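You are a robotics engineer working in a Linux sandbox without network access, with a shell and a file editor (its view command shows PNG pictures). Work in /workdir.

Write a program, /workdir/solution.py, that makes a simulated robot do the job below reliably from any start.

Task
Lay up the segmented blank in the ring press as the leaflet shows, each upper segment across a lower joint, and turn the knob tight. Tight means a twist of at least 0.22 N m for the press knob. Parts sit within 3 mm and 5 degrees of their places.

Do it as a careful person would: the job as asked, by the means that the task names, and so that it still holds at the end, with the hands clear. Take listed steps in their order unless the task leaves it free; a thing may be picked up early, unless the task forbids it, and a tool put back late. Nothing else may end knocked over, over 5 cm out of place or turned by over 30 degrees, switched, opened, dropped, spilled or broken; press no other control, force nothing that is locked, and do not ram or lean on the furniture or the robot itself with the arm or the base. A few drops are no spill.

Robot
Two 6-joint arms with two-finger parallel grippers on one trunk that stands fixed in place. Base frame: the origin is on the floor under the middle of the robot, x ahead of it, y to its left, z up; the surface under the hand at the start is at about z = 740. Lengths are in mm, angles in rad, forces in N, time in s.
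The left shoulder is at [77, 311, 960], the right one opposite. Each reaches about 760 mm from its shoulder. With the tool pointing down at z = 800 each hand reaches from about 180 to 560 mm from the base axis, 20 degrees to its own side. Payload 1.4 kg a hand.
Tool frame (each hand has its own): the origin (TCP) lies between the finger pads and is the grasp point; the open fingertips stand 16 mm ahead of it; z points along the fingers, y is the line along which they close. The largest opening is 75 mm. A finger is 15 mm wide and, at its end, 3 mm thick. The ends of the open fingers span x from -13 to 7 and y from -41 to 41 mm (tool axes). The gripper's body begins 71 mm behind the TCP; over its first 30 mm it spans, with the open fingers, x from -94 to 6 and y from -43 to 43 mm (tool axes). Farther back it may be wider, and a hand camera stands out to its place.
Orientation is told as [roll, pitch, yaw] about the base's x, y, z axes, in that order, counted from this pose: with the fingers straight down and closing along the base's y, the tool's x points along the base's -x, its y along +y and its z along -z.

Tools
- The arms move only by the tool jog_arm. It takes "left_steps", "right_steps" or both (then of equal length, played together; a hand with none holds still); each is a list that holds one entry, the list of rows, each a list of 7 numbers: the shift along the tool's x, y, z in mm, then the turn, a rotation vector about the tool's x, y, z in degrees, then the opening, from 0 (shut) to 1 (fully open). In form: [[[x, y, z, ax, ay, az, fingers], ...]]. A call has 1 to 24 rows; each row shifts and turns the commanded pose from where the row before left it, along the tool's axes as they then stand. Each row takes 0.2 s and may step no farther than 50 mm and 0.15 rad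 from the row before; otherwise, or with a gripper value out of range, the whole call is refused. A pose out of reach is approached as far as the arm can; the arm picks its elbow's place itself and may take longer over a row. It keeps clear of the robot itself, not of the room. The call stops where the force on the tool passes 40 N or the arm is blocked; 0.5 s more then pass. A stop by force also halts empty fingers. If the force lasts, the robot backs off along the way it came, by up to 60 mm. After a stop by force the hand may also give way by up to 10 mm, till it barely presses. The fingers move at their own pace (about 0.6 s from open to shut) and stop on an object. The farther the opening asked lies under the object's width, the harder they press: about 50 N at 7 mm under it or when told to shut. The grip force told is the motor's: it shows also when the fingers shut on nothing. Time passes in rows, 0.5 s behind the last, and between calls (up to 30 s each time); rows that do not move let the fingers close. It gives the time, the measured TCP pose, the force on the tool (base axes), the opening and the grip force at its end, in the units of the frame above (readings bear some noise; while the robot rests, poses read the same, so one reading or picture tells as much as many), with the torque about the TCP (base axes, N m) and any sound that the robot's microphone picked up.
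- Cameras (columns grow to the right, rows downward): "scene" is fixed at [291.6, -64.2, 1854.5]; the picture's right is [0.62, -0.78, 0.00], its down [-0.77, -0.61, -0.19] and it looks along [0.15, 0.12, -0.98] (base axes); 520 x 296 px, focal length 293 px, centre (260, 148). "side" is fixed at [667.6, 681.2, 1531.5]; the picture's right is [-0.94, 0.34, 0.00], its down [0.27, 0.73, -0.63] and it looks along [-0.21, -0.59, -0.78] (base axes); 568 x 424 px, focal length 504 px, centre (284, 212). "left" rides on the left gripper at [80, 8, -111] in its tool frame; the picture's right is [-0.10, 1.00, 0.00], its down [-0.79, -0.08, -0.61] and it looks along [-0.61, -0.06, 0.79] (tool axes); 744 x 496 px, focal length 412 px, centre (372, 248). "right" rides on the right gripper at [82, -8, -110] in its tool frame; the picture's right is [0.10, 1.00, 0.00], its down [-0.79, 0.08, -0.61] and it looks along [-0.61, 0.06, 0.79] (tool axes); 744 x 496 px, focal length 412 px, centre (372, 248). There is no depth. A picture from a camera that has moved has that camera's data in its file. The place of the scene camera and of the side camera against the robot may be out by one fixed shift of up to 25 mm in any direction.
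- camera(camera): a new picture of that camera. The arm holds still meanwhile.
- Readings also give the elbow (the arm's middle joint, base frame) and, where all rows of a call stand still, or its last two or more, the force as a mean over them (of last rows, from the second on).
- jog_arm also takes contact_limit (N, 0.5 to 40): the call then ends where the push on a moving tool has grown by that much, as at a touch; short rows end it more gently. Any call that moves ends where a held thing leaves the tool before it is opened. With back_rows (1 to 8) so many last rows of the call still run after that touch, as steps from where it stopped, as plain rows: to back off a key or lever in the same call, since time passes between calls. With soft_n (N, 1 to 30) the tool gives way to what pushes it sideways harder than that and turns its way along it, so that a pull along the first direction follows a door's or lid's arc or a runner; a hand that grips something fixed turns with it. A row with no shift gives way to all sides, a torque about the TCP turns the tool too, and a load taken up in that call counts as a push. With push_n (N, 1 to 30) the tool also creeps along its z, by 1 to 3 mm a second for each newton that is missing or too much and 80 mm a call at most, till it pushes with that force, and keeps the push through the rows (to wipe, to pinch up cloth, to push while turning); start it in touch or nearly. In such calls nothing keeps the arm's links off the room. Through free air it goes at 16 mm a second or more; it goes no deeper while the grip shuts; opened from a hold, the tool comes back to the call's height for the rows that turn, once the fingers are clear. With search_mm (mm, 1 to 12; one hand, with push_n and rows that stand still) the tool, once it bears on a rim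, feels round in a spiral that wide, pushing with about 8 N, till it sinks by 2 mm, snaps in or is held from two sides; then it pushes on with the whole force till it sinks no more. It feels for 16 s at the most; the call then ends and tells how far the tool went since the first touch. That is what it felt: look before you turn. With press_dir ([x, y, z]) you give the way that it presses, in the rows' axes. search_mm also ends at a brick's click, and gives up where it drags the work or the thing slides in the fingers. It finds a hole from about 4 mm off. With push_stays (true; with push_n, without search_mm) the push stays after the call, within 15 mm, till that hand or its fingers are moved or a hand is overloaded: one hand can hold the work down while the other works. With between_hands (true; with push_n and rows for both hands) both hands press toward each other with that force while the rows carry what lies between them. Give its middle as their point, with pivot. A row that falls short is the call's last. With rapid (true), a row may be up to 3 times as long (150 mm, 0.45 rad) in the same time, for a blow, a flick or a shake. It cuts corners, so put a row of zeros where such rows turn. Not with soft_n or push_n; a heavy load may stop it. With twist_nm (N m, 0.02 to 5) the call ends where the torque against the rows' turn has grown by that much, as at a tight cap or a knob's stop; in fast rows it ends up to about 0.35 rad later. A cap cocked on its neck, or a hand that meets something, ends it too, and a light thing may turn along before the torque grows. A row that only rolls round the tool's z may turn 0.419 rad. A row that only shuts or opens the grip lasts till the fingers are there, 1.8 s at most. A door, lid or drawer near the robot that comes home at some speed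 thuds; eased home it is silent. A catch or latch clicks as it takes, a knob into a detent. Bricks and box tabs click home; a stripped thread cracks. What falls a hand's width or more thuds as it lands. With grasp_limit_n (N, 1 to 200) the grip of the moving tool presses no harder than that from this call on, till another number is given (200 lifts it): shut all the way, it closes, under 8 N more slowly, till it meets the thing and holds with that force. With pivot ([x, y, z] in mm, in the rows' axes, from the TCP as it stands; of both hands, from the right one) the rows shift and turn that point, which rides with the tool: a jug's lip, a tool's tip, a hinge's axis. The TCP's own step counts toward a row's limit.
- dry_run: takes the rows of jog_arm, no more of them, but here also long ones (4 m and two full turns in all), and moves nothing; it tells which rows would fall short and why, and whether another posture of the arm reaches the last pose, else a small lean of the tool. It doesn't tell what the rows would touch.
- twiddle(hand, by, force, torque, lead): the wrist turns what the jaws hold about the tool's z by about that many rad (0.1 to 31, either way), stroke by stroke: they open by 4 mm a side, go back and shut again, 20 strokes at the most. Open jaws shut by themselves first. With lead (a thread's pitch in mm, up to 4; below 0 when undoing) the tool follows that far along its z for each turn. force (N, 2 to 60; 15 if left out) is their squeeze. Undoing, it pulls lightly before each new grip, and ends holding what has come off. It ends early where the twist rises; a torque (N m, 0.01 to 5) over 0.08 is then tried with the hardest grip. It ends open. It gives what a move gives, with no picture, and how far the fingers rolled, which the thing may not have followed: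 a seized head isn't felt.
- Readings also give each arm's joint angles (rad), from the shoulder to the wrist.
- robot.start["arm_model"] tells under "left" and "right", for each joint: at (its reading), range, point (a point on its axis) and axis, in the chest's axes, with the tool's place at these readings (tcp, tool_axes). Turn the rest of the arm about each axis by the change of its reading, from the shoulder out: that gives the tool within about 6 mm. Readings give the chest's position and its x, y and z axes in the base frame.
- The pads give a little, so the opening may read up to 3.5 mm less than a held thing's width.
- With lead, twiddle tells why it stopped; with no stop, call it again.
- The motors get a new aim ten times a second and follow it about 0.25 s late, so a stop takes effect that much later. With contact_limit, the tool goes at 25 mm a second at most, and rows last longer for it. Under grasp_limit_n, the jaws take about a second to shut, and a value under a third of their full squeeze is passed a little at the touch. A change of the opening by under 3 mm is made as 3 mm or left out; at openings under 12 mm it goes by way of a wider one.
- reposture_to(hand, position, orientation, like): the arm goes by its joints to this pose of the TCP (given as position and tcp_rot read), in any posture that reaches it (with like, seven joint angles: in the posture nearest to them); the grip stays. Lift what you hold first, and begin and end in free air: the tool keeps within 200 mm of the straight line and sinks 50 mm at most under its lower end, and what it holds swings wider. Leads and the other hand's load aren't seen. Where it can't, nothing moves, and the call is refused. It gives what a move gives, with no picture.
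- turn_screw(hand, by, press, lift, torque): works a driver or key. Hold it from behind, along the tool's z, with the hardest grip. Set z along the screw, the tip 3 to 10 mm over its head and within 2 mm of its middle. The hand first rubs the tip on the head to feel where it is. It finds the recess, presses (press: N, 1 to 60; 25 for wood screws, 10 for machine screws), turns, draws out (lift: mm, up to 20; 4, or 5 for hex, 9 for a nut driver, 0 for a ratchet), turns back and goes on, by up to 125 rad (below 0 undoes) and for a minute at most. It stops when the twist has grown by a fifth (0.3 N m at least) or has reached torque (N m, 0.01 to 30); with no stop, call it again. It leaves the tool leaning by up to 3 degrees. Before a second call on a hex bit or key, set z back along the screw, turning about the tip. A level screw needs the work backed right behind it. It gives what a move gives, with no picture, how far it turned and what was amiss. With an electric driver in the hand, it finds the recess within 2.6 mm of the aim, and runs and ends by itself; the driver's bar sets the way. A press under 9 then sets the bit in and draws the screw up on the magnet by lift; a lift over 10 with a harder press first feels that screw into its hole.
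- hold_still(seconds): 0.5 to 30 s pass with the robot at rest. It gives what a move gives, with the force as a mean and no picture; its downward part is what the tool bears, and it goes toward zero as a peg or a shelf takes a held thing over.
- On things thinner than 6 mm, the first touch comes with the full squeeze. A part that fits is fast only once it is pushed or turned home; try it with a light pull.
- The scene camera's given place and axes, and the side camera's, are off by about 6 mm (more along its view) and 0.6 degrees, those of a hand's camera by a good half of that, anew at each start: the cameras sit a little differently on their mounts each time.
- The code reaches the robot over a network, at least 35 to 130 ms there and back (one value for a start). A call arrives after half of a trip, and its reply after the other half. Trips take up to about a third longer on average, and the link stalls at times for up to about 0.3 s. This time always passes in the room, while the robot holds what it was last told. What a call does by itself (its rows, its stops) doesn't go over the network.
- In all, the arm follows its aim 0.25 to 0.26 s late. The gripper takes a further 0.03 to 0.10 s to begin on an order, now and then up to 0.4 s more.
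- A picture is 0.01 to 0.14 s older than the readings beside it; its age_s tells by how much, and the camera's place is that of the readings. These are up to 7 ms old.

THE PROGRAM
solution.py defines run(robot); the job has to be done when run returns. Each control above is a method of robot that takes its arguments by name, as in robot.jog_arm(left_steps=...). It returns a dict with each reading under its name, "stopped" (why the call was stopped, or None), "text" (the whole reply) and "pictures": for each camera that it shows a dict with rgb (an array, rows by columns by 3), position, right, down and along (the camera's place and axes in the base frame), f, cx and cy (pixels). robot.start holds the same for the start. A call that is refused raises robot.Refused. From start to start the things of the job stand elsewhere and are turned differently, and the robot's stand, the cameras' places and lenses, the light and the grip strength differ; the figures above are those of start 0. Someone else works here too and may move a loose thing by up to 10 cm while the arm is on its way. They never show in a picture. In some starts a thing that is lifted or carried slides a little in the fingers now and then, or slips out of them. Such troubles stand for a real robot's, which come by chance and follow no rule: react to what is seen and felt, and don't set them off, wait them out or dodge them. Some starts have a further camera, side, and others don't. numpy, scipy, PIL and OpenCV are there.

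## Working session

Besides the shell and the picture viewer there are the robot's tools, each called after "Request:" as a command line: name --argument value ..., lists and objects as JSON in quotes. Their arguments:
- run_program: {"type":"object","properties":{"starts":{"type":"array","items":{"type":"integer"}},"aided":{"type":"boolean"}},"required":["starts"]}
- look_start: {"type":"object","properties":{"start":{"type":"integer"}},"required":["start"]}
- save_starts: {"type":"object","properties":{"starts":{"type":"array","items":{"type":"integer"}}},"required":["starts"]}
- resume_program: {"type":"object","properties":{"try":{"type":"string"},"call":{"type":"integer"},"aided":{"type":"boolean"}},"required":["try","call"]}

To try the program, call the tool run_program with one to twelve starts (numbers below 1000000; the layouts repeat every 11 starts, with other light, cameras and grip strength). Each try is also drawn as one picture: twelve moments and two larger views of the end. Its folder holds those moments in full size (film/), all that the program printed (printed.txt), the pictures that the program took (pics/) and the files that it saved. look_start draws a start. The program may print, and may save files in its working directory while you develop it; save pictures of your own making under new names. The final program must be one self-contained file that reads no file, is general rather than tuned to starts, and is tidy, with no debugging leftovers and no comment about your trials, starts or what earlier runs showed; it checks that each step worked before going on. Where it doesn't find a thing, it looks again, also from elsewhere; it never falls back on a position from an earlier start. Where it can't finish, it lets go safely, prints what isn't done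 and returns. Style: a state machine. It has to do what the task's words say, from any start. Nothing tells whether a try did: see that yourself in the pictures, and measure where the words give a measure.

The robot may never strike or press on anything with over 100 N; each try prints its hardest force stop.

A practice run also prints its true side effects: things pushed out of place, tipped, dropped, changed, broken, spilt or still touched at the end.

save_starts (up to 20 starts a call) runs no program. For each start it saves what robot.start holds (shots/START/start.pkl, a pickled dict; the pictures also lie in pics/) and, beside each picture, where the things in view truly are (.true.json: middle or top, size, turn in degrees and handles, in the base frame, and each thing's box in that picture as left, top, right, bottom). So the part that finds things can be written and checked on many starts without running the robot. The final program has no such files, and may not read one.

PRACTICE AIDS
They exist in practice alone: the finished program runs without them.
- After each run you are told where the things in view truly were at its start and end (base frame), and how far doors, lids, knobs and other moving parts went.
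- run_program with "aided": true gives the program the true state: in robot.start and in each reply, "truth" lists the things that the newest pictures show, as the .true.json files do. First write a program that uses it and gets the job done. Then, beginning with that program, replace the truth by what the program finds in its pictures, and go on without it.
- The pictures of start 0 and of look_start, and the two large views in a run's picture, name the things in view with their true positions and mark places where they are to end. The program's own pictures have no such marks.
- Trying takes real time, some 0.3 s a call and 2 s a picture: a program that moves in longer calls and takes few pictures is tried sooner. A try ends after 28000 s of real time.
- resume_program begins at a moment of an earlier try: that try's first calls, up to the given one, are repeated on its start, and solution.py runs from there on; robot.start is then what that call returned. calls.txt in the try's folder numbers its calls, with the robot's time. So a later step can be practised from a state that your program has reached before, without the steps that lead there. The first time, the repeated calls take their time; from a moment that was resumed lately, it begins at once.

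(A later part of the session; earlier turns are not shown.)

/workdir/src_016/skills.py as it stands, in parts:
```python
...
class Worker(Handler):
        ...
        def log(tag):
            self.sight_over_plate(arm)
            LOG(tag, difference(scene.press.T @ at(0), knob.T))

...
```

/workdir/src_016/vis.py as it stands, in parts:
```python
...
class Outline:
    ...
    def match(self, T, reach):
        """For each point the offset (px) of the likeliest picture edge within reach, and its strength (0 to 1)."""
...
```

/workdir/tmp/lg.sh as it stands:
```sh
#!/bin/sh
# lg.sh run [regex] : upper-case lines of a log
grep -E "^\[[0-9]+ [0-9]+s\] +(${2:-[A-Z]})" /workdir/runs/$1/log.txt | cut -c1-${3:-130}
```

```bash
cd /workdir; cat tmp/harness.py tmp/e13.py tmp/rp.py tmp/sv.py; cat src/colour.py; tmp/lg.sh 017_start21 '[A-Z]|pick' 150 | head -150
```

```text
# ---- dev harness
import pickle, os, time
np.set_printoptions(precision=1, suppress=True, linewidth=200)
class Rec:
    def __init__(s, robot): s.r = robot; s.start = robot.start; s.Refused = robot.Refused; s.n = 0; s.t = robot.start['time']; s.truth = None; s.reply = robot.start
    def __getattr__(s, name):
        def call(**kw):
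            s.n += 1; r = getattr(s.r, name)(**kw); s.t = r.get('time', s.t); s.truth = r.get('truth', s.truth)
            if name != 'camera': s.reply = r
            return r
        return call
SEATS = [None] + sum(LEAFLET, [])
REC = None; VERB = 1; OUT = None; NPIC = [0]
def LOG(tag, *a):
    if len(a) == 3 and isinstance(a[0], View):
        view, thing, fit = a
        if getattr(view, 'im', None) is None: view.im = np.ascontiguousarray(cv2.resize(view.smooth[:, :, ::-1].astype(np.uint8), None, fx=1.5, fy=1.5)); view.k = REC.n
        o = Outline(view, thing.shape, fit.T, [] if tag == 'held' else REC.W.scene.bodies(thing), 5.0)
        for p in (o.seen_at(fit.T)[0] if len(o) else []): cv2.circle(view.im, tuple(int(((x + .5) * 1.5 - .5) * 16) for x in p), 12, (0, 255, 0) if tag != 'press' else (255, 0, 255), -1, cv2.LINE_AA, 4)
        cv2.imwrite(f'v{view.k:04d}.jpg', view.im[::-1, ::-1])
        d = difference(thing.T, fit.T); d[3:] /= DEG
        txt = f'{tag} q{fit.quality:.2f} s{fit.seen:.2f} d{d}'
    else:
        txt = tag + ' ' + ' '.join(str(np.r_[x[:3], x[3:] / DEG]) if isinstance(x, np.ndarray) and x.shape == (6,) else '%.2f' % x if isinstance(x, float) else str(x) for x in a)
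    line = f'[{REC.n} {REC.t:.0f}s] {txt}'
    open('log.txt', 'a').write(line + '\n')
    if tag in PRINTED: print(line)
def save(W, J=None):
    S = W.scene
    arms = [{k: v for k, v in a.__dict__.items() if k not in ('robot', 'kin', 'told', 'held')} | dict(held=S.things.index(a.held) if a.held else None) for a in S.arms]
    extra = {k: v for k, v in S.__dict__.items() if isinstance(v, (np.ndarray, float, int))}
    pickle.dump(dict(arms=arms, press=S.press.T, extra=extra, things=[(t.kind.name, t.T, t.trust, SEATS.index(t.seat)) for t in S.things], job=J and dict(inspected=[k.name for k in J.inspected], searches=J.searches, spot=J.spot, pf=S.press.failures, f=[t.failures for t in S.things]), busy=[S.arms.index(a) for a in W.busy], n=REC.n, start=REC.first), open(f'state{REC.n}.pkl', 'wb'))
    LOG('saved', REC.n)
def begin(robot, resume=None):
    global REC
    REC = Rec(robot); REC.first = {k: v for k, v in robot.start.items()}
    if resume:
        D = pickle.load(open(resume, 'rb')); REC.start = REC.first = D['start']; REC.n = D['n']
    REC.W = W = Worker(REC); S = W.scene
    if resume:
        kinds = {k.name: k for k in PARTS}; S.press = Thing(RING_PRESS, D['press']); S.__dict__.update(D['extra'])
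        for k, T, trust, st in D['things']: S.things.append(Thing(kinds[k], T, trust)); S.things[-1].seat = SEATS[st]
        for a, d in zip(S.arms, D['arms']):
            a.__dict__.update(d); a.set_errors(a.errors); a.held = None if d['held'] is None else S.things[d['held']]
        W.busy = [S.arms[i] for i in D['busy']]; W.saved = D.get('job')
    return W
LIMIT = [1900, 10]
def STOP(J):
    if REC.t > LIMIT[0] or open('log.txt').read().count('TROUBLE') > LIMIT[1]: print('dev limit'); return True
    return False
PRINTED = ('TROUBLE', 'REFUSED', 'LOST')
def PROBE(*a): pass
def job_of(W):
    J = Job(W); d = getattr(W, 'saved', None)
    if d:
        J.inspected = {k for k in PARTS if k.name in d['inspected']}; J.searches = d['searches']; J.spot = d['spot']; W.scene.press.failures = d['pf']
        for t, f in zip(W.scene.things, d['f']): t.failures = f
    return J
RESUME = None
def run(robot):
    W = begin(robot, RESUME); J = job_of(W)
    if RESUME: return J.run(J.choose)
    for a in W.scene.arms: a.mount = find_mount(a, robot.start['pictures'][a.name]).T
    J.run(J.calibrate)
def PROBE(J, arm, G, start):
    if not os.getcwd().endswith(('start13', 'start21', 'start5')): return
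    W, S = J.worker, J.scene; knob = S.the(STAR_KNOB)
    def tool(turn, up=0.0): return pose(about(2, yaw_of(S.press.T) + turn * DEG), knob.p + up * UP) @ G
    for grip, bear in ((0, 0), (1, 1), (1, 14)):
        arm.line(tool(start)); offset = W.sight_knob(arm); turn = start - (start + 12 - offset[5] / DEG) % 60 + 12
        arm.line(tool(turn)); arm.settle(tool(turn), WORLD, (2, 2, 2.2, 4, 4, 5), 2)
        if grip: arm.grip(0.0)
        before = arm.T; prev = arm.q; rows = []
        for a in np.arange(1.5, 25, 1.5):
            q = arm.kin.inverse(pose(about(2, -a * DEG), knob.p - bear * UP) @ shift(-knob.p) @ before)
            q1 = arm.kin.inverse(pose(about(2, -(a + 1.5) * DEG), knob.p - bear * UP) @ shift(-knob.p) @ before)
            arm.play([q + np.sign(q1 - q) * arm.LEAD])
            f = REC.reply.get(arm.name + '_wrist_force', [0, 0, 0])
            rows.append('%.1f:%d/%d' % (-arm.twist(before, arm.T)[5] / DEG, arm.moment[2] * 100, f[2]))
            if 'crack' in REC.reply['text'] or 'click' in REC.reply['text']: LOG('SOUND', a, REC.reply['text'][-150:])
        LOG('PROBE', grip, bear, offset, *rows)
        arm.grip(KNOB_OPENING)
    LOG('PROBE end', W.sight_knob(arm))
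import sys;sys.path.insert(0,'/workdir/tmp')
from dev import *
use('kin','vis','shapes','arm','colour','grasp','scene','plan','choose','skills','job')
exec(open('/workdir/tmp/harness.py').read())
def LOG(*a): pass
class R0:
    Refused=Exception
    def __init__(s,st): s.start=st
def state(run,k):
    f=f'/workdir/runs/{run}/state{k}.pkl';return begin(R0(pickle.load(open(f,'rb'))['start']),f)
def states(run): return sorted(int(os.path.basename(f)[5:-4]) for f in glob.glob(f'/workdir/runs/{run}/state*.pkl'))
def view_of(W,run,k,width=0.0):
    name,f=callpics(run)[k];pic=load_pic(f);S=W.scene;a=S.arms[name=='right'];o=S.other(a)
    a.joints=a.told.inverse(camera_pose(pic)@inv(a.told_mount));a.width=width
    o.joints=o.kin.inverse(tool_pose((290,470*o.side,950),35*o.side,10))
    return S.view(a,pic)
def nm(t): return '%s(%d,%d)'%(t.kind.name[:3],*t.p[:2])
def draw(im,view,things,sc=1,col=(0,255,0)):
    for t in things:
        o=Outline(view,t.shape,t.T,[],4.0)
        if len(o): dots(im,o.seen_at(t.T)[0],sc,col)
    return im
import sys,cv2;sys.path.insert(0,'/workdir/tmp')
from plot import grid
# sv.py run:call ... [crop=x0,y0,x1,y1] [sc=..]
crop=(258,150,858,600);sc=1;cols=2;ims=[]
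for a in sys.argv[1:]:
    if a.startswith('crop='): crop=tuple(map(int,a[5:].split(',')))
    elif a.startswith('sc='): sc=float(a[3:])
    elif a.startswith('cols='): cols=int(a[5:])
    else:
        r,ks=a.split(':')
        for k in ks.split(','):
            im=cv2.imread(f'/workdir/runs/{r}/v{int(k):04d}.jpg')[crop[1]:crop[3],crop[0]:crop[2]]
            im=(255*(im/255.)**.75).astype('uint8');im=cv2.resize(im,None,fx=sc,fy=sc,interpolation=cv2.INTER_AREA);cv2.putText(im,f'{r[-6:]}:{k}',(4,16),0,.5,(0,255,255));ims.append(im)
grid(ims,cols)


# --------------------------------------------------------------------------- things from colours

class Colours:
    """Which pixels of a view have the colour of each material."""
    TABLE_TONE = np.array([0.095, 0.03, 0.68])

    def __init__(self, view, on_mat, on_table):
        logs = np.log(cv2.GaussianBlur(view.smooth, (0, 0), 0.8) + 4)
        tones = np.dstack([logs[..., 0] - logs[..., 1], logs[..., 1] - logs[..., 2], logs[..., 1]])
        grid = np.mgrid[420:720:15, -460:620:15, MAT_Z:MAT_Z + 1].reshape(3, -1).T
        grid = grid[on_mat(grid, 15) & view.sees(grid)]
        if len(grid) > 30:
            mat = view.sample(tones, view.project(grid))
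            mat = np.median(mat[mat[:, 2] <= np.percentile(mat[:, 2], 60)], axis=0)
        else:
            mat = np.median(tones[~view.mask(view.blockers, 6)], axis=0) - self.TABLE_TONE
        red, yellow, _ = np.moveaxis(tones - mat - self.TABLE_TONE, -1, 0)
        light = tones[..., 2] - mat[2]
        coarse = np.dstack(np.meshgrid(*(np.arange(1.5, n, 4) for n in view.size)))
        over_mat, over_table = (cv2.resize(m.astype(np.uint8), tuple(view.size.tolist())) > 0 for m in (
            on_mat(view.on_plane(coarse, MAT_Z), 4), on_table(view.on_plane(coarse, MAT_Z + 26))))
        padauk = red - 0.5 * yellow > 0.42
        walnut = (red > 0.15) & (red - 0.8 * yellow > 0.04) & ~padauk
        pale = ((yellow - 0.5 * red > 0.035) & (light > -0.3) & (red > -0.055)) | (over_mat & (light > 0.35))
        black = (light < -0.4) & (red < 0.12) & (red > -0.2)
        self.view, self.free = view, over_table & ~view.mask(view.blockers, 6)
        self.creaminess = light - 2 * (red + yellow)
        self.masks = {"walnut": walnut, "padauk": padauk, "pale": pale & ~walnut & ~padauk, "black": black}

    def plain(self, region):
        """The pixels of a region of tan wood that are not as creamy as maple."""
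        usual = np.median(self.creaminess[region]) if region.any() else 0.0
        return region & (self.creaminess < usual + 0.27)

    def patches(self, material, open_pixels, radii):
        """The middles, on the table, of patches of the material whose inner circle has a radius in the range (mm)."""
        mask = cv2.medianBlur((self.masks[material] & open_pixels).astype(np.uint8), 5)
        depth = cv2.distanceTransform(mask, cv2.DIST_L2, 5)
        v, u = np.nonzero((depth > 4) & (depth == cv2.dilate(depth, np.ones((21, 21), np.uint8))))
        spots = []
        for radius, uv in sorted(zip(depth[v, u].tolist(), np.c_[u, v].tolist()), reverse=True):
            spot = self.view.on_plane(uv, MAT_Z + 12)
            radius /= self.view.scale_at(spot)
            if radii[0] < radius < radii[1] and norm(spot - self.view.eye) < 600:
                if all(norm(spot - other) > 2 * radii[0] for other in spots):
                    spots.append(spot)
        return spots

    def shares(self, material, open_pixels, body):
        """How much of the body's picture, and of the fringe around it, has the colour of the material."""
        covered = self.view.mask([body])
        fringe = self.view.mask([body], 9) & ~self.view.mask([body], 3)
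        return [(m & open_pixels & self.masks[material]).sum() / ((m & open_pixels).sum() + 10) for m in (covered, fringe)]

    def matches(self, material, open_pixels, shape, guesses):
        """The guesses, each slid to where its silhouette best covers the material, the best first."""
        view, middle = self.view, apply(guesses[0], shape.middle)
        scale = min(1.0, 22 / (shape.radius * view.scale_at(middle)))
        warp = np.c_[np.eye(2) * scale, 50 - view.project(middle) * scale]
        votes = np.where(open_pixels, np.where(self.masks[material], 1.0, -1.0), -0.2).astype(np.float32)
        votes = cv2.warpAffine(votes, warp, (101, 101), borderValue=-0.2)
        ranked = []
        for T in guesses:
            stamp = view.silhouette(shape.solids, T, (61, 61), view.project(middle) - 30 / scale, scale)
            _, score, _, at = cv2.minMaxLoc(cv2.matchTemplate(votes, stamp.astype(np.float32), cv2.TM_CCORR))
            ranked.append((score, view.slid(shape, T, (np.array(at) - 20) / scale)))
        return [T for _, T in sorted(ranked, key=lambda entry: -entry[0])]
[31 66s] CAL 13 2.11 [573.6  49.5 749. ] [0. 0.]
[48 102s] FOUND 17 ['walnut segment']
[50 106s] SEARCH ['walnut segment']
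[53 116s] SEARCH []
[53 116s] pick wal [447. -54. 760.] right 15 None
[68 149s] STAGED wal [ 360. -107.  749.]
[68 149s] pick wal [447.  99. 760.] left 5 None
[85 182s] STAGED wal [340.  94. 750.]
[85 182s] pick wal [422.  26. 759.] left 14 None
[100 206s] STAGED wal [363. 176. 749.]
[111 227s] DRAWN [-6.9 -2.9 -0.   0.2 -0.   3.8]
[113 230s] DRAWN [-2.1 -3.1  0.1  0.  -0.   0.9]
[116 235s] RAKE pad [706.   9. 760.] 1 left [-31. -76.] 58
[124 260s]   NOW (array([-24.4, -39.3,  -0.6]), 0)
[124 260s] pick wal [436. 287. 760.] left 9 1
[155 301s] LAID wal 1 [  0.4   0.3   2.5 -13.7  -0.1   0.6] False
[156 303s] pick wal [557.  55. 774.] left 9 1
[165 314s] TROUBLE the walnut segment is held in a way that leaves the hand no room
[172 327s] STAGED wal [ 522. -104.  762.]
[179 351s] RAKE pad [681. -30. 759.] 0 left [-31. -76.] 58
[188 380s]   NOW (array([-83.7, -78.4,  -0.7]), 0) (array([-22. , -27.7,  -0.1]), 1)
[188 380s] pick wal [ 523. -102.  760.] left 9 1
[208 413s] LAID wal 1 [-1.7  0.1  0.1 -0.  -0.   0.4] True
[209 415s] pick wal [346.  -6. 750.] left 6 2
[230 444s] LAID wal 2 [ 0.4  0.4 -0.3 -0.  -0.  -0.2] True
[231 447s] pick wal [376. 334. 751.] left 6 3
[261 483s] LAID wal 3 [-0.2  0.2 -0.2  0.1 -0.  -0.3] True
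[262 486s] pick wal [ 307. -270.  751.] right 6 4
[287 528s] LAID wal 4 [ 0.4 -0.3 -0.1 -0.  -0.  -0.4] True
[288 530s] RAKE map [695.  90. 760.] 1 left [ 0. 32.] 52
[297 556s]   NOW (array([ 4.1, 19.2, -0.4]), 0)
[297 556s] pick wal [ 461. -391.  751.] right 17 8
[321 592s] LAID wal 8 [ 1.5 -0.4 -0.1 -0.  -0.   0.3] True
[322 594s] pick wal [363. 176. 749.] right 6 5
[353 630s] LAID wal 5 [ 0.1 -0.4  0.   0.  -0.1  0.4] True
[354 633s] pick wal [ 362. -109.  750.] right 16 7
[385 671s] LAID wal 7 [ 0.5  0.4 -0.2 -0.  -0.   0.2] True
[386 673s] pick wal [340.  94. 750.] right 16 6
[426 727s] LAID wal 6 [ 1.  -0.5  0.  -0.  -0.1 -0. ] True
[434 746s] pick map [534. 185. 761.] left 4 10
[451 768s] LAID map 10 [-1.3 -1.3  0.5  0.1 -0.1  0.9] True
[452 770s] pick map [609. 439. 761.] left 46 11
[468 794s] LAID map 11 [ 0.2 -2.3  0.5 -0.2 -0.1  0.4] True
[469 796s] pick map [667. 221. 760.] left 28 12
[504 838s] LAID map 12 [ 0.1  0.6 -0.3 -0.2  0.3  1.1] True
[505 840s] pick map [699. 109. 760.] left 29 None
[520 864s] STAGED map [564. 207. 759.]
[520 864s] pick map [564. 207. 759.] left 7 9
[551 897s] LAID map 9 [-4.5 -3.6  0.2 -0.  -0.1 -2.8] True
[552 900s] pick map [548.  78. 794.] left 8 9
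[571 919s] LAID map 9 [ 0.4  1.4  0.2  0.1 -0.   0.1] True
[578 937s] UNSEATED 10 [-1.5 -0.9  1.3  0.4 -0.   1.1]
[578 937s] pick map [485. 101. 795.] left 4 10
[595 962s] LAID map 10 [ 0.5 -2.3  0.5 -0.  -0.2 -1.5] True
[602 978s] UNSEATED 10 [ 0.2 -2.   1.6  0.4  0.1 -1.4]
[602 978s] pick map [487. 101. 796.] left 5 10
[622 1005s] LAID map 10 [ 0.1  0.6  0.3 -0.   0.1 -1.2] True
[629 1021s] UNSEATED 10 [-0.1  0.9  1.6  0.3  0.1 -1.1]
[629 1021s] pick map [485. 104. 796.] left 5 10
[645 1044s] LAID map 10 [ 0.1 -0.4  0.3  0.2 -0.   0.9] True
[652 1060s] UNSEATED 10 [ 0.1 -0.2  1.4  0.4  0.1  0.9]
[652 1060s] pick map [486. 103. 796.] left 6 10
[668 1084s] LAID map 10 [-0.   0.5  0.1  0.   0.   1. ] True
[675 1100s] UNSEATED 10 [ 0.   0.8  1.3  0.3 -0.   1. ]
[675 1100s] pick map [486. 104. 796.] left 8 10
[690 1122s] LAID map 10 [-0.4  0.8 -0.   0.1 -0.1  1.3] True
[697 1139s] UNSEATED 11 [ 0.7 -2.1  2.2 -0.3  0.2  0.4]
[697 1139s] UNSEATED 10 [-0.4  1.3  1.5  0.4 -0.1  1.3]
[697 1139s] pick map [459.  36. 795.] left 14 11
[712 1164s] LAID map 11 [-0.5 -0.2  0.4 -0.1  0.   2.4] True
[713 1166s] pick map [485. 104. 795.] left 4 10
[732 1188s] LAID map 10 [ 1.  -0.8  0.4 -0.1 -0.1  0.1] True
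[739 1204s] UNSEATED 10 [ 0.5 -0.5  1.2  0.4 -0.1  0.3]
[739 1204s] UNSEATED 12 [ 1.8 -0.9  2.5  0.1  0.2  1.1]
[739 1204s] pick map [523.   7. 796.] right 16 12
[763 1229s] LAID map 12 [ 0.3  0.   0.2  0.  -0.   0. ] True
[764 1232s] pick map [487. 103. 795.] left 5 10
[779 1254s] LAID map 10 [ 1.1  1.2  0.2 -0.   0.  -0.3] True
[787 1272s] UNSEATED 10 [ 0.9  1.4  1.4  0.3 -0.1 -0.2]
[787 1272s] UNSEATED 12 [ 1.1 -1.9  2.6  0.1  0.4  0.2]
[787 1272s] pick map [522.  10. 797.] right 16 12
[802 1289s] LAID map 12 [-2.   4.9  0.2 -0.  -0.1  0.3] True
[803 1291s] pick map [526.   4. 794.] left 18 12
[819 1316s] LAID map 12 [-0.1 -0.2 -0.  -0.  -0.  -0.1] True
[820 1318s] pick map [485. 107. 796.] left 5 10
[839 1339s] LAID map 10 [-1.5  1.6  0.2 -0.1  0.   0.6] True
[847 1356s] UNSEATED 10 [-1.8  1.9  1.4  0.4 -0.   0.8]
[847 1356s] UNSEATED 12 [-0.2 -1.6  1.5  0.1  0.1  0.2]
[847 1356s] pick map [524.   9. 796.] left 19 12
[879 1396s] LAID map 12 [-2.9  3.4 -0.1 -0.   0.  -0.4] True
[880 1399s] pick map [483. 105. 796.] left 4 10
[892 1413s] LAID map 10 [-0.3  0.5  0.3 -0.1 -0.2 -0.2] True
[899 1429s] UNSEATED 10 [-0.6  0.7  1.3  0.3  0.   0. ]
[899 1429s] UNSEATED 12 [-2.8  1.5  2.  -0.   0.3  0.1]
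[899 1429s] pick map [529.   6. 796.] right 16 12
[918 1452s] LAID map 12 [-0.4  1.8  0.1 -0.   0.   0.3] True
[919 1455s] pick map [486. 103. 796.] left 5 10
[935 1478s] LAID map 10 [0.6 0.7 0.3 0.1 0.1 1.3] True
[943 1495s] UNSEATED 10 [0.4 1.  1.4 0.4 0.1 1.2]
[943 1495s] UNSEATED 12 [ 0.6 -0.2  2.6 -0.1  0.5  0.7]
[943 1495s] pick map [523.   9. 796.] left 19 12
[958 1519s] LAID map 12 [-0.8  1.2  0.  -0.   0.1  0.3] True
[959 1521s] pick map [484. 106. 796.] left 4 10
[971 1536s] LAID map 10 [ 1.  -0.2  0.4 -0.  -0.2  0.4] True
[978 1552s] UNSEATED 10 [ 0.7 -0.   1.3  0.4 -0.   0.5]
[978 1552s] UNSEATED 9 [0.9 0.2 1.4 0.1 0.1 0.3]
[978 1552s] pick map [555.  73. 796.] left 6 10
[992 1581s] TROUBLE something is in the way of the maple segment
[999 1594s] STAGED map [468. 231. 759.]
[1005 1610s] pick map [486. 110. 796.] left 4 10
[1024 1636s] LAID map 10 [ 1.2  0.4  0.4 -0.1 -0.1 -0.2] True
[1025 1639s] pick map [467. 232. 761.] left 7 9
[1051 1669s] LAID map 9 [-0.6  0.2  0.4 -0.  -0.1  0.2] True
[1058 1685s] UNSEATED 12 [-1.2 -0.1  1.2  1.9 -0.3  0.4]
[1058 1685s] UNSEATED 10 [ 0.1  0.3  2.   0.5 -0.  -0. ]
[1058 1685s] pick map [486. 104. 796.] left 4 10
[1075 1710s] LAID map 10 [-0.1 -2.6  0.4 -0.  -0.2 -0.1] True
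[1076 1712s] pick map [526.   8. 795.] right 16 12
[1097 1740s] LAID map 12 [ 0.1  0.6  0.2 -0.  -0.1  0.3] True
[1105 1756s] UNSEATED 12 [ 0.4 -1.   1.6 -0.   0.3  0.6]
[1105 1756s] UNSEATED 10 [-0.3 -2.4  1.5  0.5 -0.   0. ]
[1105 1756s] pick map [486. 102. 795.] left 5 10
[1125 1778s] LAID map 10 [ 1.1  0.9  0.3 -0.   0.1 -0.2] True
[1126 1780s] pick map [523.   8. 796.] right 17 12
[1161 1822s] LAID map 12 [ 2.6  0.5  0.  -0.   0.   2. ] True
[1169 1839s] UNSEATED 12 [ 2.9 -0.9  1.4  0.   0.4  2.3]
[1169 1839s] UNSEATED 10 [ 0.9  1.2  1.6  0.4 -0.  -0.2]
[1169 1839s] pick map [486. 106. 795.] left 5 10
[1184 1858s] LAID map 10 [ 0.8 -0.6  0.2 -0.   0.  -2.9] True
[1185 1861s] pick map [521.   8. 795.] right 17 12
[1206 1889s] LAID map 12 [ 0.4  1.5  0.1 -0.   0.  -0.1] True
[1214 1906s] UNSEATED 10 [ 0.6 -0.3  1.5  0.4 -0.  -2.8]
```

```bash
cd /workdir; sed -n '/^\[572 /,/^\[602 /p' runs/017_start21/log.txt | cut -c1-200 | head -90
```

```text
[572 922s] state choose
[572 922s] saved 572
[572 922s] state inspect
[575 928s] press q0.87 s0.42 d[ 0.  -0.7  0.2 -0.  -0.1 -0.2]
[575 928s] fits 0.49 [ 0.6 -3.3  0.1  0.   0.1  0.1] 0.62 [ 2.8 -2.4  3.5 -2.5  0.5  0.9]
[575 928s] laid q0.62 s0.99 d[ 2.8 -2.4  3.5 -2.5  0.5  0.9]
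[575 928s] fits 0.64 [-1.2 -1.1  0.3  0.2 -0.1  1.2] 0.74 [-1.9 -0.5  2.2  0.7  0.1  1.1]
[575 928s] laid q0.74 s1.00 d[-1.9 -0.5  2.2  0.7  0.1  1.1]
[575 928s] fits 0.64 [0.5 0.6 0.2 0.2 0.1 1.1] 0.74 [ 1.4 -1.8  2.7  0.1  0.1  1.1]
[575 928s] laid q0.74 s0.94 d[ 1.4 -1.8  2.7  0.1  0.1  1.1]
[575 928s] fits 0.71 [ 1.7  1.1  0.2  0.  -0.1  0.4] 0.80 [-0.  -0.8  2.8  0.4  0.3  0.4]
[575 928s] laid q0.80 s0.76 d[-0.  -0.8  2.8  0.4  0.3  0.4]
[578 937s] press q0.87 s0.49 d[ 1.7  0.   0.5  0.4 -0.   0.2]
[578 937s] fits 0.69 [ 0.5 -2.8  0.4 -0.1 -0.2  0.5] 0.78 [ 0.  -1.9  1.7 -0.1 -0.4  0.6]
[578 937s] laid q0.78 s1.00 d[ 0.  -1.9  1.7 -0.1 -0.4  0.6]
[578 937s] fits 0.73 [-1.  -1.4  0.1  0.  -0.2  1.2] 0.79 [-2.  -1.9  1.   0.2 -0.6  1.2]
[578 937s] laid q0.73 s0.60 d[-1.  -1.4  0.1  0.  -0.2  1.2]
[578 937s] fits 0.68 [ 0.7  0.6  0.2 -0.1  0.1  1.7] 0.76 [ 1.7  0.6  1.3 -0.4  0.3  1.5]
[578 937s] laid q0.76 s0.73 d[ 1.7  0.6  1.3 -0.4  0.3  1.5]
[578 937s] fits 0.73 [2.  1.1 0.1 0.1 0.  0.2] 0.75 [ 2.3 -1.2  1.8  0.1  0.4  0.6]
[578 937s] laid q0.73 s0.68 d[2.  1.1 0.1 0.1 0.  0.2]
[578 937s] insp 11 0.62 0.99 [ 2.8 -2.4  3.5 -2.5  0.5  0.9] 0.78 1.00 [ 0.  -1.9  1.7 -0.1 -0.4  0.6]
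[578 937s] insp 10 0.74 1.00 [-1.9 -0.5  2.2  0.7  0.1  1.1] 0.73 0.60 [-1.  -1.4  0.1  0.  -0.2  1.2]
[578 937s] UNSEATED 10 [-1.5 -0.9  1.3  0.4 -0.   1.1]
[578 937s] insp 12 0.74 0.94 [ 1.4 -1.8  2.7  0.1  0.1  1.1] 0.76 0.73 [ 1.7  0.6  1.3 -0.4  0.3  1.5]
[578 937s] insp 9 0.80 0.76 [-0.  -0.8  2.8  0.4  0.3  0.4] 0.73 0.68 [2.  1.1 0.1 0.1 0.  0.2]
[578 937s] state choose
[578 937s] saved 578
[578 937s] state pick
[578 937s] pick map [485. 101. 795.] left 4 10
[581 946s] refit q0.73 s1.00 d[-0.4  0.7 -1.2 -1.  -0.3 -0.3]
[583 949s] at grasp [-1.2 -0.7 -0.9  0.  -0.3 -0.2]
[584 951s] width 27.00
[586 953s] held q0.76 s0.71 d[ 0.1  0.  -0.   0.2  0.3  0.5]
[586 953s] state lay_segment
[588 954s] held q0.76 s0.71 d[-0. -0. -0.  0.  0. -0.]
[588 954s] press q0.76 s0.26 d[ 0.   1.5 -0.5 -0.1 -0.2  0.1]
[590 957s] held q0.77 s0.71 d[ 0.1  0.  -0.1 -0.2 -0.2 -0. ]
[590 957s] press q0.78 s0.24 d[-0.7 -1.2 -0.2  0.   0.1 -0.2]
[590 957s] hold [ 2.1  1.7  0.7 -0.3 -0.5  0.2] 2.68
[593 960s] held q0.77 s0.71 d[-0.2  0.1  0.2  0.2  0.1  0.1]
[593 960s] press q0.77 s0.22 d[ 0.2 -0.1 -0.2 -0.  -0.2  0. ]
[593 960s] hold [ 0.1  0.1  1.2 -0.5  0.4 -0.3] 0.59
[593 960s] rel [ 0.1  0.7  5.7 -0.5  0.4 -0.3]
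[595 962s] press q0.81 s0.25 d[ 0.   0.2  0.1 -0.   0.1  0. ]
[595 962s] fits 0.72 [ 0.5 -2.3  0.5 -0.  -0.2 -1.5] 0.72 [ 0.1 -2.2  0.9  0.4 -0.1 -1.3]
[595 962s] laid q0.72 s1.00 d[ 0.5 -2.3  0.5 -0.  -0.2 -1.5]
[595 962s] LAID map 10 [ 0.5 -2.3  0.5 -0.  -0.2 -1.5] True
[596 965s] state choose
[596 965s] saved 596
[596 965s] state inspect
[599 969s] press q0.89 s0.50 d[-1.6 -1.   0.6 -0.3  0.2 -0.3]
[599 969s] fits 0.46 [ 0.5 -3.5  0.   0.   0.1 -0.3] 0.60 [ 2.8 -2.4  3.5 -2.5  0.6  0.8]
[599 969s] laid q0.60 s0.97 d[ 2.4 -0.5  1.5 -2.1  0.9  0.2]
[599 969s] fits 0.64 [ 0.6 -2.3  0.2  0.2 -0.1 -1.2] 0.74 [-0.1 -1.6  2.4  0.7  0.2 -1.4]
[599 969s] laid q0.74 s1.00 d[-0.1 -1.6  2.4  0.7  0.2 -1.4]
[599 969s] fits 0.65 [0.4 0.5 0.1 0.2 0.1 1.2] 0.76 [ 1.4 -1.8  2.6  0.2  0.   1. ]
[599 969s] laid q0.76 s0.85 d[-0.2 -1.6  0.8  0.4 -0.2 -0.3]
[599 969s] fits 0.72 [ 1.6  1.   0.2  0.  -0.1  0.4] 0.80 [-0.1 -0.8  2.9  0.1  0.3  0.4]
[599 969s] laid q0.80 s0.84 d[-1.4 -1.2  1.8 -0.1  0.2  0.1]
[602 978s] press q0.87 s0.45 d[ 1.9  1.   0.3  0.4 -0.1  0.3]
```

```bash
cd /workdir; ls runs/017_start21 | grep -E 'v05(7|9)|v060' ; python3 tmp/sv.py 017_start21:575,578,599,602 crop=258,100,858,600 cols=2
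```

```text
v0571.jpg
v0575.jpg
v0578.jpg
v0590.jpg
v0593.jpg
v0595.jpg
v0599.jpg
v0602.jpg
v0605.jpg
```

View /workdir/tmp/m.png

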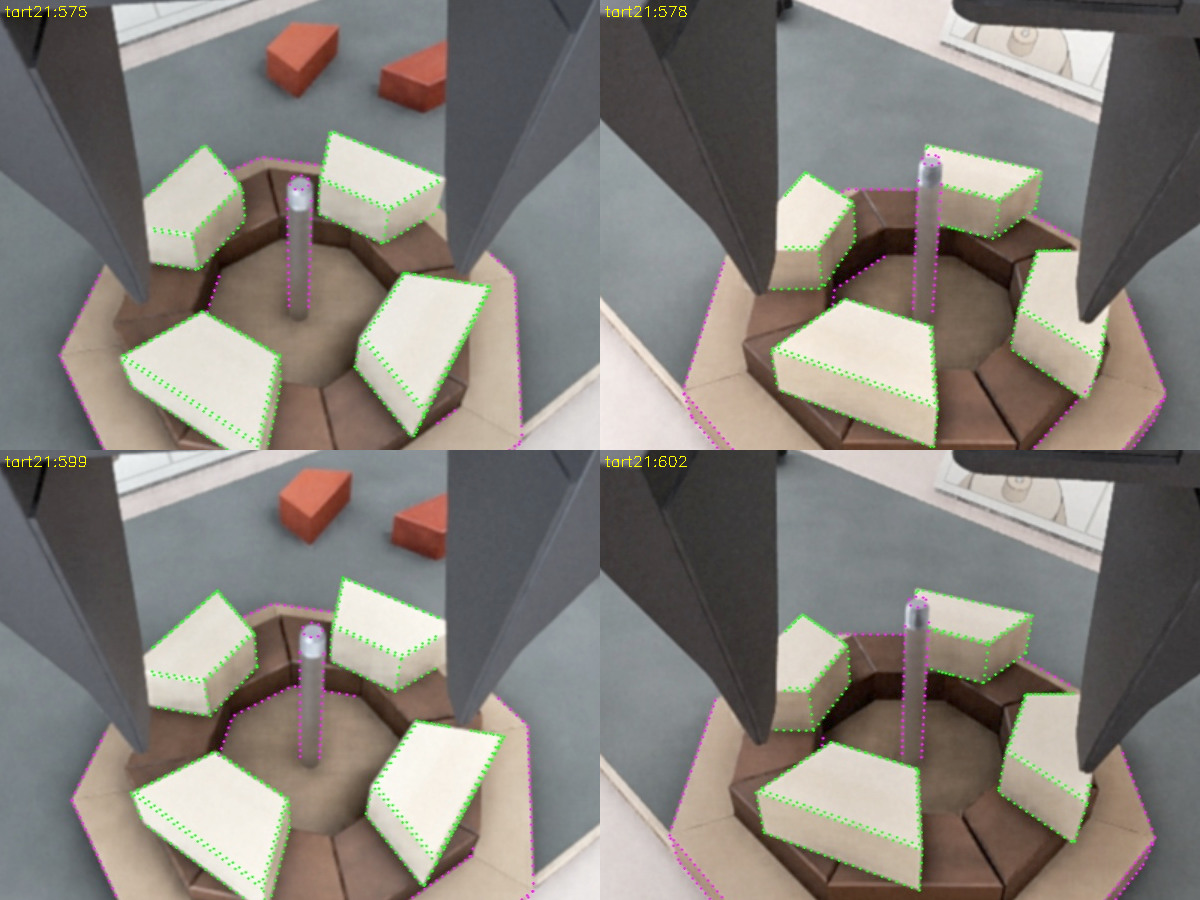

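```bash
cd /workdir; cat > tmp/u1.py <<'E'
import re,sys,numpy as np
np.set_printoptions(precision=1,suppress=True,linewidth=200)
def vec(s): return np.array([float(x) for x in re.findall(r'-?\d+\.?\d*',s)])
for run in sys.argv[1:]:
    rel=pk=held=None
    for l in open(f'/workdir/runs/{run}/log.txt'):
        m=re.match(r'\[(\d+) (\d+)s\] (.*)',l)
        if not m: continue
        k,t,x=m.groups()
        if x.startswith('pick'): pk=x.split(']')[1].split()
        if x.startswith('rel '): rel=vec(x[4:]);kk=k
        if x.startswith('LAID map') or x.startswith('LAID pad'):
            v=vec(x[x.index('['):x.index(']')])
            print(run[-2:],kk,pk,'rel',rel,'d',(v-rel)[[0,1,5]])
E
python3 tmp/u1.py 017_start21 017_start13 017_start14 017_start17 | cut -c1-130
```

```text
21 449 ['left', '4', '10'] rel [-0.5  0.1  5.3 -0.7  0.4 -0.1] d [-0.8 -1.4  1. ]
21 466 ['left', '46', '11'] rel [-0.1  0.3  5.1 -0.5  0.6 -0.5] d [ 0.3 -2.6  0.9]
21 502 ['left', '28', '12'] rel [-0.2 -0.6  6.1 -0.8 -0.6 -0.3] d [0.3 1.2 1.4]
21 549 ['left', '7', '9'] rel [-1.6 -0.9  4.4 -0.9  0.9 -0.3] d [-2.9 -2.7 -2.5]
21 569 ['left', '8', '9'] rel [-0.1  1.1  5.  -0.7 -0.4 -0.1] d [0.5 0.3 0.2]
21 593 ['left', '4', '10'] rel [ 0.1  0.7  5.7 -0.5  0.4 -0.3] d [ 0.4 -3.  -1.2]
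21 620 ['left', '5', '10'] rel [ 0.4  0.8  5.5  0.2  0.  -0.5] d [-0.3 -0.2 -0.7]
21 643 ['left', '5', '10'] rel [-0.8  0.7  5.8 -0.   0.5  0.2] d [ 0.9 -1.1  0.7]
21 666 ['left', '6', '10'] rel [0.1 0.7 3.  0.1 0.8 0.2] d [-0.1 -0.2  0.8]
21 688 ['left', '8', '10'] rel [-0.4  0.4  5.2 -0.1  0.4  0.2] d [0.  0.4 1.1]
21 710 ['left', '14', '11'] rel [ 0.4  0.1  6.7  0.  -0.4 -0.1] d [-0.9 -0.3  2.5]
21 730 ['left', '4', '10'] rel [0.3 0.7 5.2 0.  0.2 0.2] d [ 0.7 -1.5 -0.1]
21 761 ['right', '16', '12'] rel [ 0.7  0.8  5.6  0.8  0.1 -0.3] d [-0.4 -0.8  0.3]
21 777 ['left', '5', '10'] rel [-0.1  1.3  5.5  0.4 -0.5  0.2] d [ 1.2 -0.1 -0.5]
21 800 ['right', '16', '12'] rel [ 0.7  1.5  4.4  1.1  0.6 -0.3] d [-2.7  3.4  0.6]
21 817 ['left', '18', '12'] rel [ 0.9 -0.2  6.  -0.4 -0.1 -0.3] d [-1.   0.   0.2]
21 837 ['left', '5', '10'] rel [-0.3  0.4  5.9  0.1 -0.   0. ] d [-1.2  1.2  0.6]
21 877 ['left', '19', '12'] rel [ 0.   1.4  3.8  0.9  1.  -0.2] d [-2.9  2.  -0.2]
21 890 ['left', '4', '10'] rel [-0.8  0.9  6.  -0.1 -0.1  0.1] d [ 0.5 -0.4 -0.3]
21 916 ['right', '16', '12'] rel [ 0.8  0.5  3.5  0.1  0.5 -0.1] d [-1.2  1.3  0.4]
21 933 ['left', '5', '10'] rel [-0.4  1.1  5.6  0.7 -0.2  0.2] d [ 1.  -0.4  1.1]
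21 956 ['left', '19', '12'] rel [-0.3  0.6  5.7  0.2  0.4  0.4] d [-0.5  0.6 -0.1]
21 969 ['left', '4', '10'] rel [ 0.   0.6  4.9 -0.3 -0.2  0.1] d [ 1.  -0.8  0.3]
21 1022 ['left', '4', '10'] rel [ 0.6  0.7  3.8 -0.4 -0.2  0.1] d [ 0.6 -0.3 -0.3]
21 1049 ['left', '7', '9'] rel [-1.1  0.2  3.4 -0.3 -0.5  0.1] d [0.5 0.  0.1]
21 1073 ['left', '4', '10'] rel [-0.2  0.4  5.9 -0.7  0.   0.4] d [ 0.1 -3.  -0.5]
21 1095 ['right', '16', '12'] rel [ 0.5  0.3  4.   0.1  0.2 -0.2] d [-0.4  0.3  0.5]
21 1123 ['left', '5', '10'] rel [-0.2  0.6  3.3  0.1 -0.1  0. ] d [ 1.3  0.3 -0.2]
21 1159 ['right', '17', '12'] rel [1.  0.9 5.4 1.2 1.  0.7] d [ 1.6 -0.4  1.3]
21 1182 ['left', '5', '10'] rel [ 0.3  1.1  5.4  0.1  0.1 -0.1] d [ 0.5 -1.7 -2.8]
21 1204 ['right', '17', '12'] rel [0.2 0.5 3.6 0.2 1.  0.1] d [ 0.2  1.  -0.2]
13 354 ['left', '5', '9'] rel [ 0.1  0.3  3.1 -0.4 -0.8  0.2] d [ 1.4 -0.8 -0.1]
13 373 ['left', '18', '11'] rel [-0.3  1.3  4.5  0.2  0.1 -0.3] d [-2.3 -1.8  0.2]
13 391 ['left', '48', '10'] rel [-0.7  0.4  4.4  0.   0.6 -0.2] d [ 0.1 -0.6  0.7]
13 417 ['left', '19', '12'] rel [ 0.4  0.8  5.6  1.3 -0.6  0.2] d [2.1 5.5 1.7]
13 433 ['left', '16', '12'] rel [-0.2  0.6  6.1  0.7 -0.6  0.1] d [-0.9 -2.8  0.6]
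13 461 ['left', '6', '9'] rel [-0.5  0.5  5.2  0.5  0.3  0.3] d [ 1.6 -0.7 -2. ]
13 477 ['left', '5', '10'] rel [-0.1  0.3  5.4  0.  -0.1 -0.1] d [ 2.1 -0.1 -0.7]
13 492 ['left', '15', '11'] rel [ 0.   1.5  6.8  0.5 -0.7 -0.7] d [-2.5 -0.2  0.8]
13 513 ['left', '15', '12'] rel [ 1.   0.4  5.   0.6 -1.1  0.3] d [0.3 0.9 2.7]
13 540 ['left', '13', '11'] rel [ 0.2  0.6  3.7 -0.3 -0.4 -0.1] d [-0.9  0.   0.8]
13 586 ['left', '5', '9'] rel [-0.7  0.5  3.  -0.3  0.6  0.5] d [ 1.5 -2.7 -1.7]
13 641 ['left', '16', '12'] rel [ 0.6 -0.   4.5 -0.8 -0.2  0.6] d [-1.  -1.7 -0.2]
13 660 ['left', '4', '10'] rel [ 0.   0.3  5.6  0.4  0.3 -0.2] d [ 1.2 -0.2 -0.5]
13 719 ['left', '5', '9'] rel [-0.4  0.8  5.2 -0.1  0.7  0.7] d [ 1.  -0.4 -1. ]
13 735 ['left', '4', '10'] rel [-0.6  1.1  5.2  0.4 -0.1 -0.1] d [ 3.9  1.1 -1.1]
13 750 ['left', '14', '11'] rel [-0.6  0.6  5.7 -0.2 -0.2  0. ] d [-3.1 -0.6 -0.1]
13 768 ['left', '16', '12'] rel [ 0.7 -0.2  5.2 -0.1  0.  -0. ] d [-0.8 -0.8  0.5]
13 789 ['left', '5', '9'] rel [-0.2  0.4  6.   0.4  0.9 -0.3] d [ 2.2  0.1 -1. ]
13 832 ['left', '14', '11'] rel [-0.1  1.4  4.2  0.9 -0.3 -0.1] d [-1.4 -0.3  0.5]
13 847 ['left', '4', '10'] rel [-0.3  0.4  4.9 -0.1  0.3 -0.1] d [ 0.6 -0.2 -0.3]
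13 863 ['left', '16', '12'] rel [ 0.3  0.2  4.8 -0.4  0.8 -0.1] d [-2.3 -3.2 -2.1]
13 941 ['left', '14', '11'] rel [-0.7  1.4  5.   0.9 -0.2 -0. ] d [-2.6  3.4 -0.5]
13 976 ['left', '15', '11'] rel [-1.2  0.4  6.7  2.  -2.1 -0.1] d [1.1 4.9 0.7]
13 992 ['left', '13', '11'] rel [-0.8  0.1  3.8  0.5 -0.2 -0. ] d [-0.7  0.4  0.6]
13 1066 ['left', '5', '9'] rel [-0.6  0.7  6.3 -1.2  1.2  0.3] d [-1.3 -6.1 -2.8]
13 1102 ['left', '5', '9'] rel [ 2.8  3.  10.6 -1.4  1.9  0. ] d [ 0.  -4.4  0.5]
14 568 ['left', '15', '11'] rel [-0.1  0.4  5.  -0.3  0.6 -0.2] d [-3.4 -2.7 -2.9]
14 590 ['left', '18', '12'] rel [-0.   0.6  4.1 -0.1  0.1  0. ] d [-0.4  0.3 -0.1]
14 617 ['left', '26', '9'] rel [-0.5  0.3  2.4  0.9  0.6  0.5] d [ 0.3  2.3 -1.1]
14 647 ['left', '37', '10'] rel [-0.2  1.2  3.3 -0.4 -0.2  0. ] d [-0.6 -0.7 -0.3]
14 745 ['left', '14', '11'] rel [ 0.4  0.2  2.5 -1.1  0.6 -0.1] d [-0.6 -0.5  1.1]
14 765 ['left', '4', '10'] rel [-0.3  0.1  3.  -0.3 -0.  -0.1] d [ 1.  -0.7  0.2]
14 792 ['left', '16', '12'] rel [ 0.2  0.2  5.2 -0.7  1.  -0.1] d [1.2 0.1 0.1]
14 831 ['left', '5', '9'] rel [-2.2  0.7  2.2  2.  -0.3  0.2] d [ 0.5 -0.3 -0.7]
14 870 ['left', '15', '11'] rel [ 0.1  1.1  2.6 -0.1  0.9 -0.4] d [ 0.4  0.6 -0.8]
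14 885 ['left', '16', '12'] rel [0.4 0.7 4.4 0.4 0.1 0.2] d [ 0.1 -0.7  0.8]
14 925 ['left', '6', '9'] rel [-2.2 -1.2  1.   1.5 -0.9  0.3] d [ 0.3 -0.4 -0.8]
14 990 ['left', '14', '11'] rel [-0.1 -0.3  2.8 -1.1 -0.2 -0.1] d [-0.2  0.6  0.8]
14 1028 ['left', '16', '12'] rel [ 0.7  0.4  3.3 -0.3  0.7  0. ] d [-0.7 -1.3 -0.2]
17 416 ['left', '4', '10'] rel [ 0.2  1.   3.3  0.4 -0.3  0. ] d [ 3.   0.3 -0.6]
17 434 ['left', '16', '11'] rel [-0.2  0.7  4.6 -0.4 -0.1  0.5] d [-0.8  0.1 -0.3]
17 454 ['left', '18', '12'] rel [ 0.1  0.1  4.7 -0.3 -0.2  0.3] d [-0.8 -3.2  0.8]
17 508 ['left', '6', '9'] rel [-0.5  0.1  6.4  0.6 -0.   0.3] d [ 1.7  0.1 -1.2]
17 529 ['left', '15', '11'] rel [ 0.7  1.   6.3  0.3 -0.6 -0.5] d [-3.3 -0.3  1. ]
17 548 ['left', '4', '10'] rel [ 0.1  0.6  4.9 -0.  -0.5 -0.1] d [-0.7  0.6  0.4]
17 579 ['right', '16', '12'] rel [ 1.6  0.1  4.7 -1.1 -0.5 -0.3] d [-0.8 -0.3  0.4]
17 618 ['left', '14', '11'] rel [ 1.1  1.2  3.6 -0.8  0.6  0.5] d [-0.7  0.1 -0.1]
17 632 ['left', '6', '10'] rel [ 0.4  0.8  5.6  0.4 -0.2 -0.1] d [-0.1 -0.2  0.6]
17 668 ['left', '16', '11'] rel [ 0.   1.3  2.7 -2.3 -0.4  0.5] d [-0.7 -1.3  1.6]
17 694 ['right', '16', '12'] rel [ 0.8  0.6  2.2  0.2 -0.1 -0.1] d [-0.5 -0.3  0.5]
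17 729 ['left', '19', '11'] rel [-0.8  0.9  3.  -1.5  2.5  0.3] d [ 0.1 -0.8 -3.7]
17 755 ['left', '14', '11'] rel [-0.6  1.1  4.3 -0.1  0.  -0.2] d [-0.9  0.4 -0.6]
17 778 ['right', '17', '12'] rel [ 0.7 -0.1  6.2 -0.7  0.7 -0.3] d [ 1.9 -0.4  0.1]
17 795 ['left', '16', '11'] rel [ 0.4  1.3  5.7  0.1 -0.6  0.1] d [-1.   0.1  0.2]
17 819 ['right', '17', '12'] rel [0.1 0.7 5.3 0.1 0.7 0.3] d [-2.6 -0.8  0.5]
17 835 ['left', '14', '11'] rel [ 0.1  1.2  2.5  0.2 -0.4 -0.5] d [-0.6  1.   0. ]
17 860 ['right', '16', '12'] rel [-0.6  0.3  5.5 -0.5  0.   0.4] d [-1.1 -0.6  0.4]
17 879 ['left', '16', '11'] rel [ 1.1  0.3  4.7 -1.1 -1.1  0.5] d [-0.5 -4.   0.5]
17 905 ['left', '5', '10'] rel [-0.3  1.   5.7  0.4 -0.4 -0.4] d [ 0.8 -3.2  1.3]
17 930 ['right', '16', '12'] rel [-0.9  1.1  6.  -0.4  0.4 -0.3] d [ 2.   1.  -0.4]
17 961 ['left', '14', '11'] rel [0.  1.5 4.2 0.2 0.1 0.3] d [-1.4  0.3  0. ]
17 988 ['left', '5', '10'] rel [ 0.1  0.6  4.   0.3 -0.5 -0. ] d [2.3 2.  2.1]
17 1043 ['left', '15', '11'] rel [ 0.2  0.6  4.4  0.1 -0.3 -0.1] d [-0.8  0.   0.1]
17 1061 ['left', '18', '12'] rel [-0.7  0.2  5.  -0.9  0.6 -0.5] d [-1.1 -0.3 -0.1]
17 1089 ['right', '16', '12'] rel [ 0.8  0.9  3.  -0.3  0.1 -0.1] d [-0.3 -0.1  0.2]
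17 1109 ['left', '14', '11'] rel [ 0.7  0.7  5.4 -0.2 -0.4 -0.3] d [-0.2 -0.1  0. ]
17 1124 ['left', '5', '10'] rel [ 0.4  0.8  6.7  0.1 -0.4  0.5] d [-0.4  1.   0.6]
17 1164 ['right', '17', '12'] rel [ 1.   0.3  6.3 -1.3  0.   0.1] d [ 0.1 -6.8  4.9]
17 1187 ['right', '17', '12'] rel [-0.6  0.6  3.8 -1.2  1.3  0. ] d [ 2.4  1.5 -1.1]
17 1211 ['left', '6', '10'] rel [-0.8  1.4  2.9  0.2  0.5 -0.1] d [ 0.6  0.1 -0.3]
```

```bash
cd /workdir; for r in 13 14 17 21; do grep -h -B12 "TROUBLE" runs/017_start$r/log.txt | grep -E "TROUBLE|pick |press q|held q" | cut -c1-110 | awk -v r=$r '{a[NR]=$0} /TROUBLE/{print r, a[NR-2]; print r, a[NR-1]; print r, $0}' ; done | head -100
```

```text
13 [552 932s] held q0.73 s0.72 d[0.  0.  0.1 0.3 0.1 0.1]
13 [552 932s] press q0.74 s0.23 d[ 0.5  1.   0.1 -0.2  0.1  0.3]
13 [555 939s] TROUBLE something is in the way of the maple segment
13 [586 986s] press q0.72 s0.24 d[ 0.1  0.3 -0.   0.5  0.  -0.2]
13 [588 987s] press q0.73 s0.20 d[-0.1 -0.4 -0.3 -0.2  0.  -0. ]
13 [589 990s] TROUBLE the maple segment on the press cannot be grasped
13 [589 990s] TROUBLE the maple segment on the press cannot be grasped
13 [606 1038s] press q0.81 s0.50 d[-0.2  0.4  1.  -0.1 -0.1 -0. ]
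13 [606 1038s] TROUBLE the maple segment on the press cannot be grasped
13 [606 1038s] TROUBLE the maple segment on the press cannot be grasped
13 [610 1052s] press q0.71 s0.46 d[-0.  -0.8  0.1 -0.6  0.2 -0.1]
13 [613 1076s] TROUBLE the maple segment is not where it was
13 [680 1204s] held q0.71 s0.77 d[-0.5 -0.  -0.3 -0.2  0.   0.2]
13 [680 1204s] press q0.73 s0.17 d[-0.1 -2.7 -0.1 -0.7  0.1 -0.2]
13 [683 1211s] TROUBLE something is in the way of the maple segment
13 [800 1406s] held q0.72 s0.77 d[-0.3 -0.  -0.2 -0.2 -0.2  0.1]
13 [800 1406s] press q0.69 s0.19 d[-0.7 -1.3  0.3 -0.3  0.2 -0.4]
13 [803 1413s] TROUBLE something is in the way of the maple segment
13 [882 1555s] held q0.71 s0.78 d[-0.4 -0.1 -0.3 -0.3 -0.1  0.3]
13 [882 1555s] press q0.69 s0.20 d[-0.5 -2.2  0.4 -0.7  0.2 -0.4]
13 [885 1562s] TROUBLE something is in the way of the maple segment
13 [908 1614s] held q0.74 s0.73 d[-0.   0.2  0.2  0.1 -0.1  0.5]
13 [908 1614s] press q0.63 s0.18 d[ 0.5 -2.1  0.5 -0.9  0.1 -0.4]
13 [911 1621s] TROUBLE something is in the way of the maple segment
13 [1004 1744s] held q0.75 s0.74 d[ 0.3 -0.1 -0.1  0.1  0.1  0. ]
13 [1004 1744s] press q0.72 s0.21 d[ 2.   1.6 -0.3 -0.3  0.1  0.2]
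13 [1007 1751s] TROUBLE something is in the way of the maple segment
13 [1010 1755s] held q0.79 s0.74 d[-0.3  0.1  0.1  0.   0.1  0.2]
13 [1020 1770s] press q0.74 s0.54 d[-0.7  1.   0.8  0.5  0.4 -0. ]
13 [1022 1791s] TROUBLE the maple segment is not where it was
14 
14 [78 160s] press q0.85 s0.64 d[ 0.7  0.3 -0.3 -0.1  0.1  0.1]
14 [89 195s] TROUBLE the padauk segment is not where it was
14 [78 160s] press q0.85 s0.64 d[ 0.7  0.3 -0.3 -0.1  0.1  0.1]
14 [89 195s] TROUBLE the padauk segment is not where it was
14 [232 533s] TROUBLE the padauk segment is not where it was
14 [670 1251s] held q0.78 s0.76 d[-0.2  0.  -0.2 -0.  -0.  -0. ]
14 [670 1251s] press q0.68 s0.16 d[ 0.9 -0.   0.8 -0.8  0.3 -0.1]
14 [673 1258s] TROUBLE something is in the way of the maple segment
14 [699 1315s] held q0.82 s0.70 d[ 0.7 -0.  -0.5 -0.2 -0.3 -0. ]
14 [699 1315s] press q0.77 s0.24 d[-3.8 -4.7 -1.5 -0.2 -0.4  0.2]
14 [702 1322s] TROUBLE something is in the way of the maple segment
14 [948 1682s] held q0.80 s0.73 d[-0.1  0.1 -0.1  0.2 -0.1 -0.1]
14 [948 1682s] press q0.69 s0.21 d[ 1.1  0.6  1.4 -0.8 -0.3  0.1]
14 [951 1689s] TROUBLE something is in the way of the maple segment
14 [1030 1808s] press q0.81 s0.17 d[-0.1 -0.2 -0.2  0.2 -0.3 -0.1]
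14 [1031 1810s] pick map [565. 174. 760.] left 56 9
14 [1033 1814s] TROUBLE the maple segment is not where it was
14 [1040 1829s] press q0.87 s0.56 d[-0.5  0.8 -0.7 -0.1  0.2  0. ]
14 [1040 1829s] pick map [537. 129. 796.] left 5 9
14 [1047 1840s] TROUBLE the fingers missed the maple segment
14 [1052 1853s] press q0.81 s0.48 d[-0.4  0.9 -1.6  0.4  0.   0.1]
14 [1052 1853s] pick map [530. 123. 798.] left 5 None
14 [1062 1878s] TROUBLE the fingers missed the maple segment
17 [1001 1549s] held q0.78 s0.87 d[ 0.9  0.2  0.3  0.   0.1 -0.8]
17 [1001 1549s] press q0.71 s0.14 d[-0.8 -2.1  0.5 -0.5  0.4  0.2]
17 [1004 1556s] TROUBLE something is in the way of the maple segment
17 [1007 1562s] held q0.76 s0.86 d[-0.2  0.1 -0.1 -0.  -0.1 -0.2]
17 [1017 1577s] press q0.82 s0.50 d[ 0.2  0.5  0.3  0.  -0.  -0.3]
17 [1020 1599s] TROUBLE the maple segment is not where it was
17 [1020 1599s] TROUBLE the maple segment is not where it was
17 [1026 1617s] press q0.81 s0.38 d[ 1.4  0.5  0.2 -0.1 -0.2  0.1]
17 [1026 1617s] TROUBLE the maple segment on the press cannot be grasped
21 [165 314s] held q0.73 s0.88 d[-0.1 -0.   0.1 -0.1 -0.5 -0. ]
21 [165 314s] press q0.75 s0.59 d[-1.1 -1.5  0.1 -0.1  0.  -0.4]
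21 [165 314s] TROUBLE the walnut segment is held in a way that leaves the hand no room
21 [989 1574s] held q0.85 s0.76 d[ 0.7 -0.1 -0.5  0.  -0.1 -0.3]
21 [989 1574s] press q0.86 s0.20 d[-0.9 -0.4 -0.8  0.  -0.3  0. ]
21 [992 1581s] TROUBLE something is in the way of the maple segment
```

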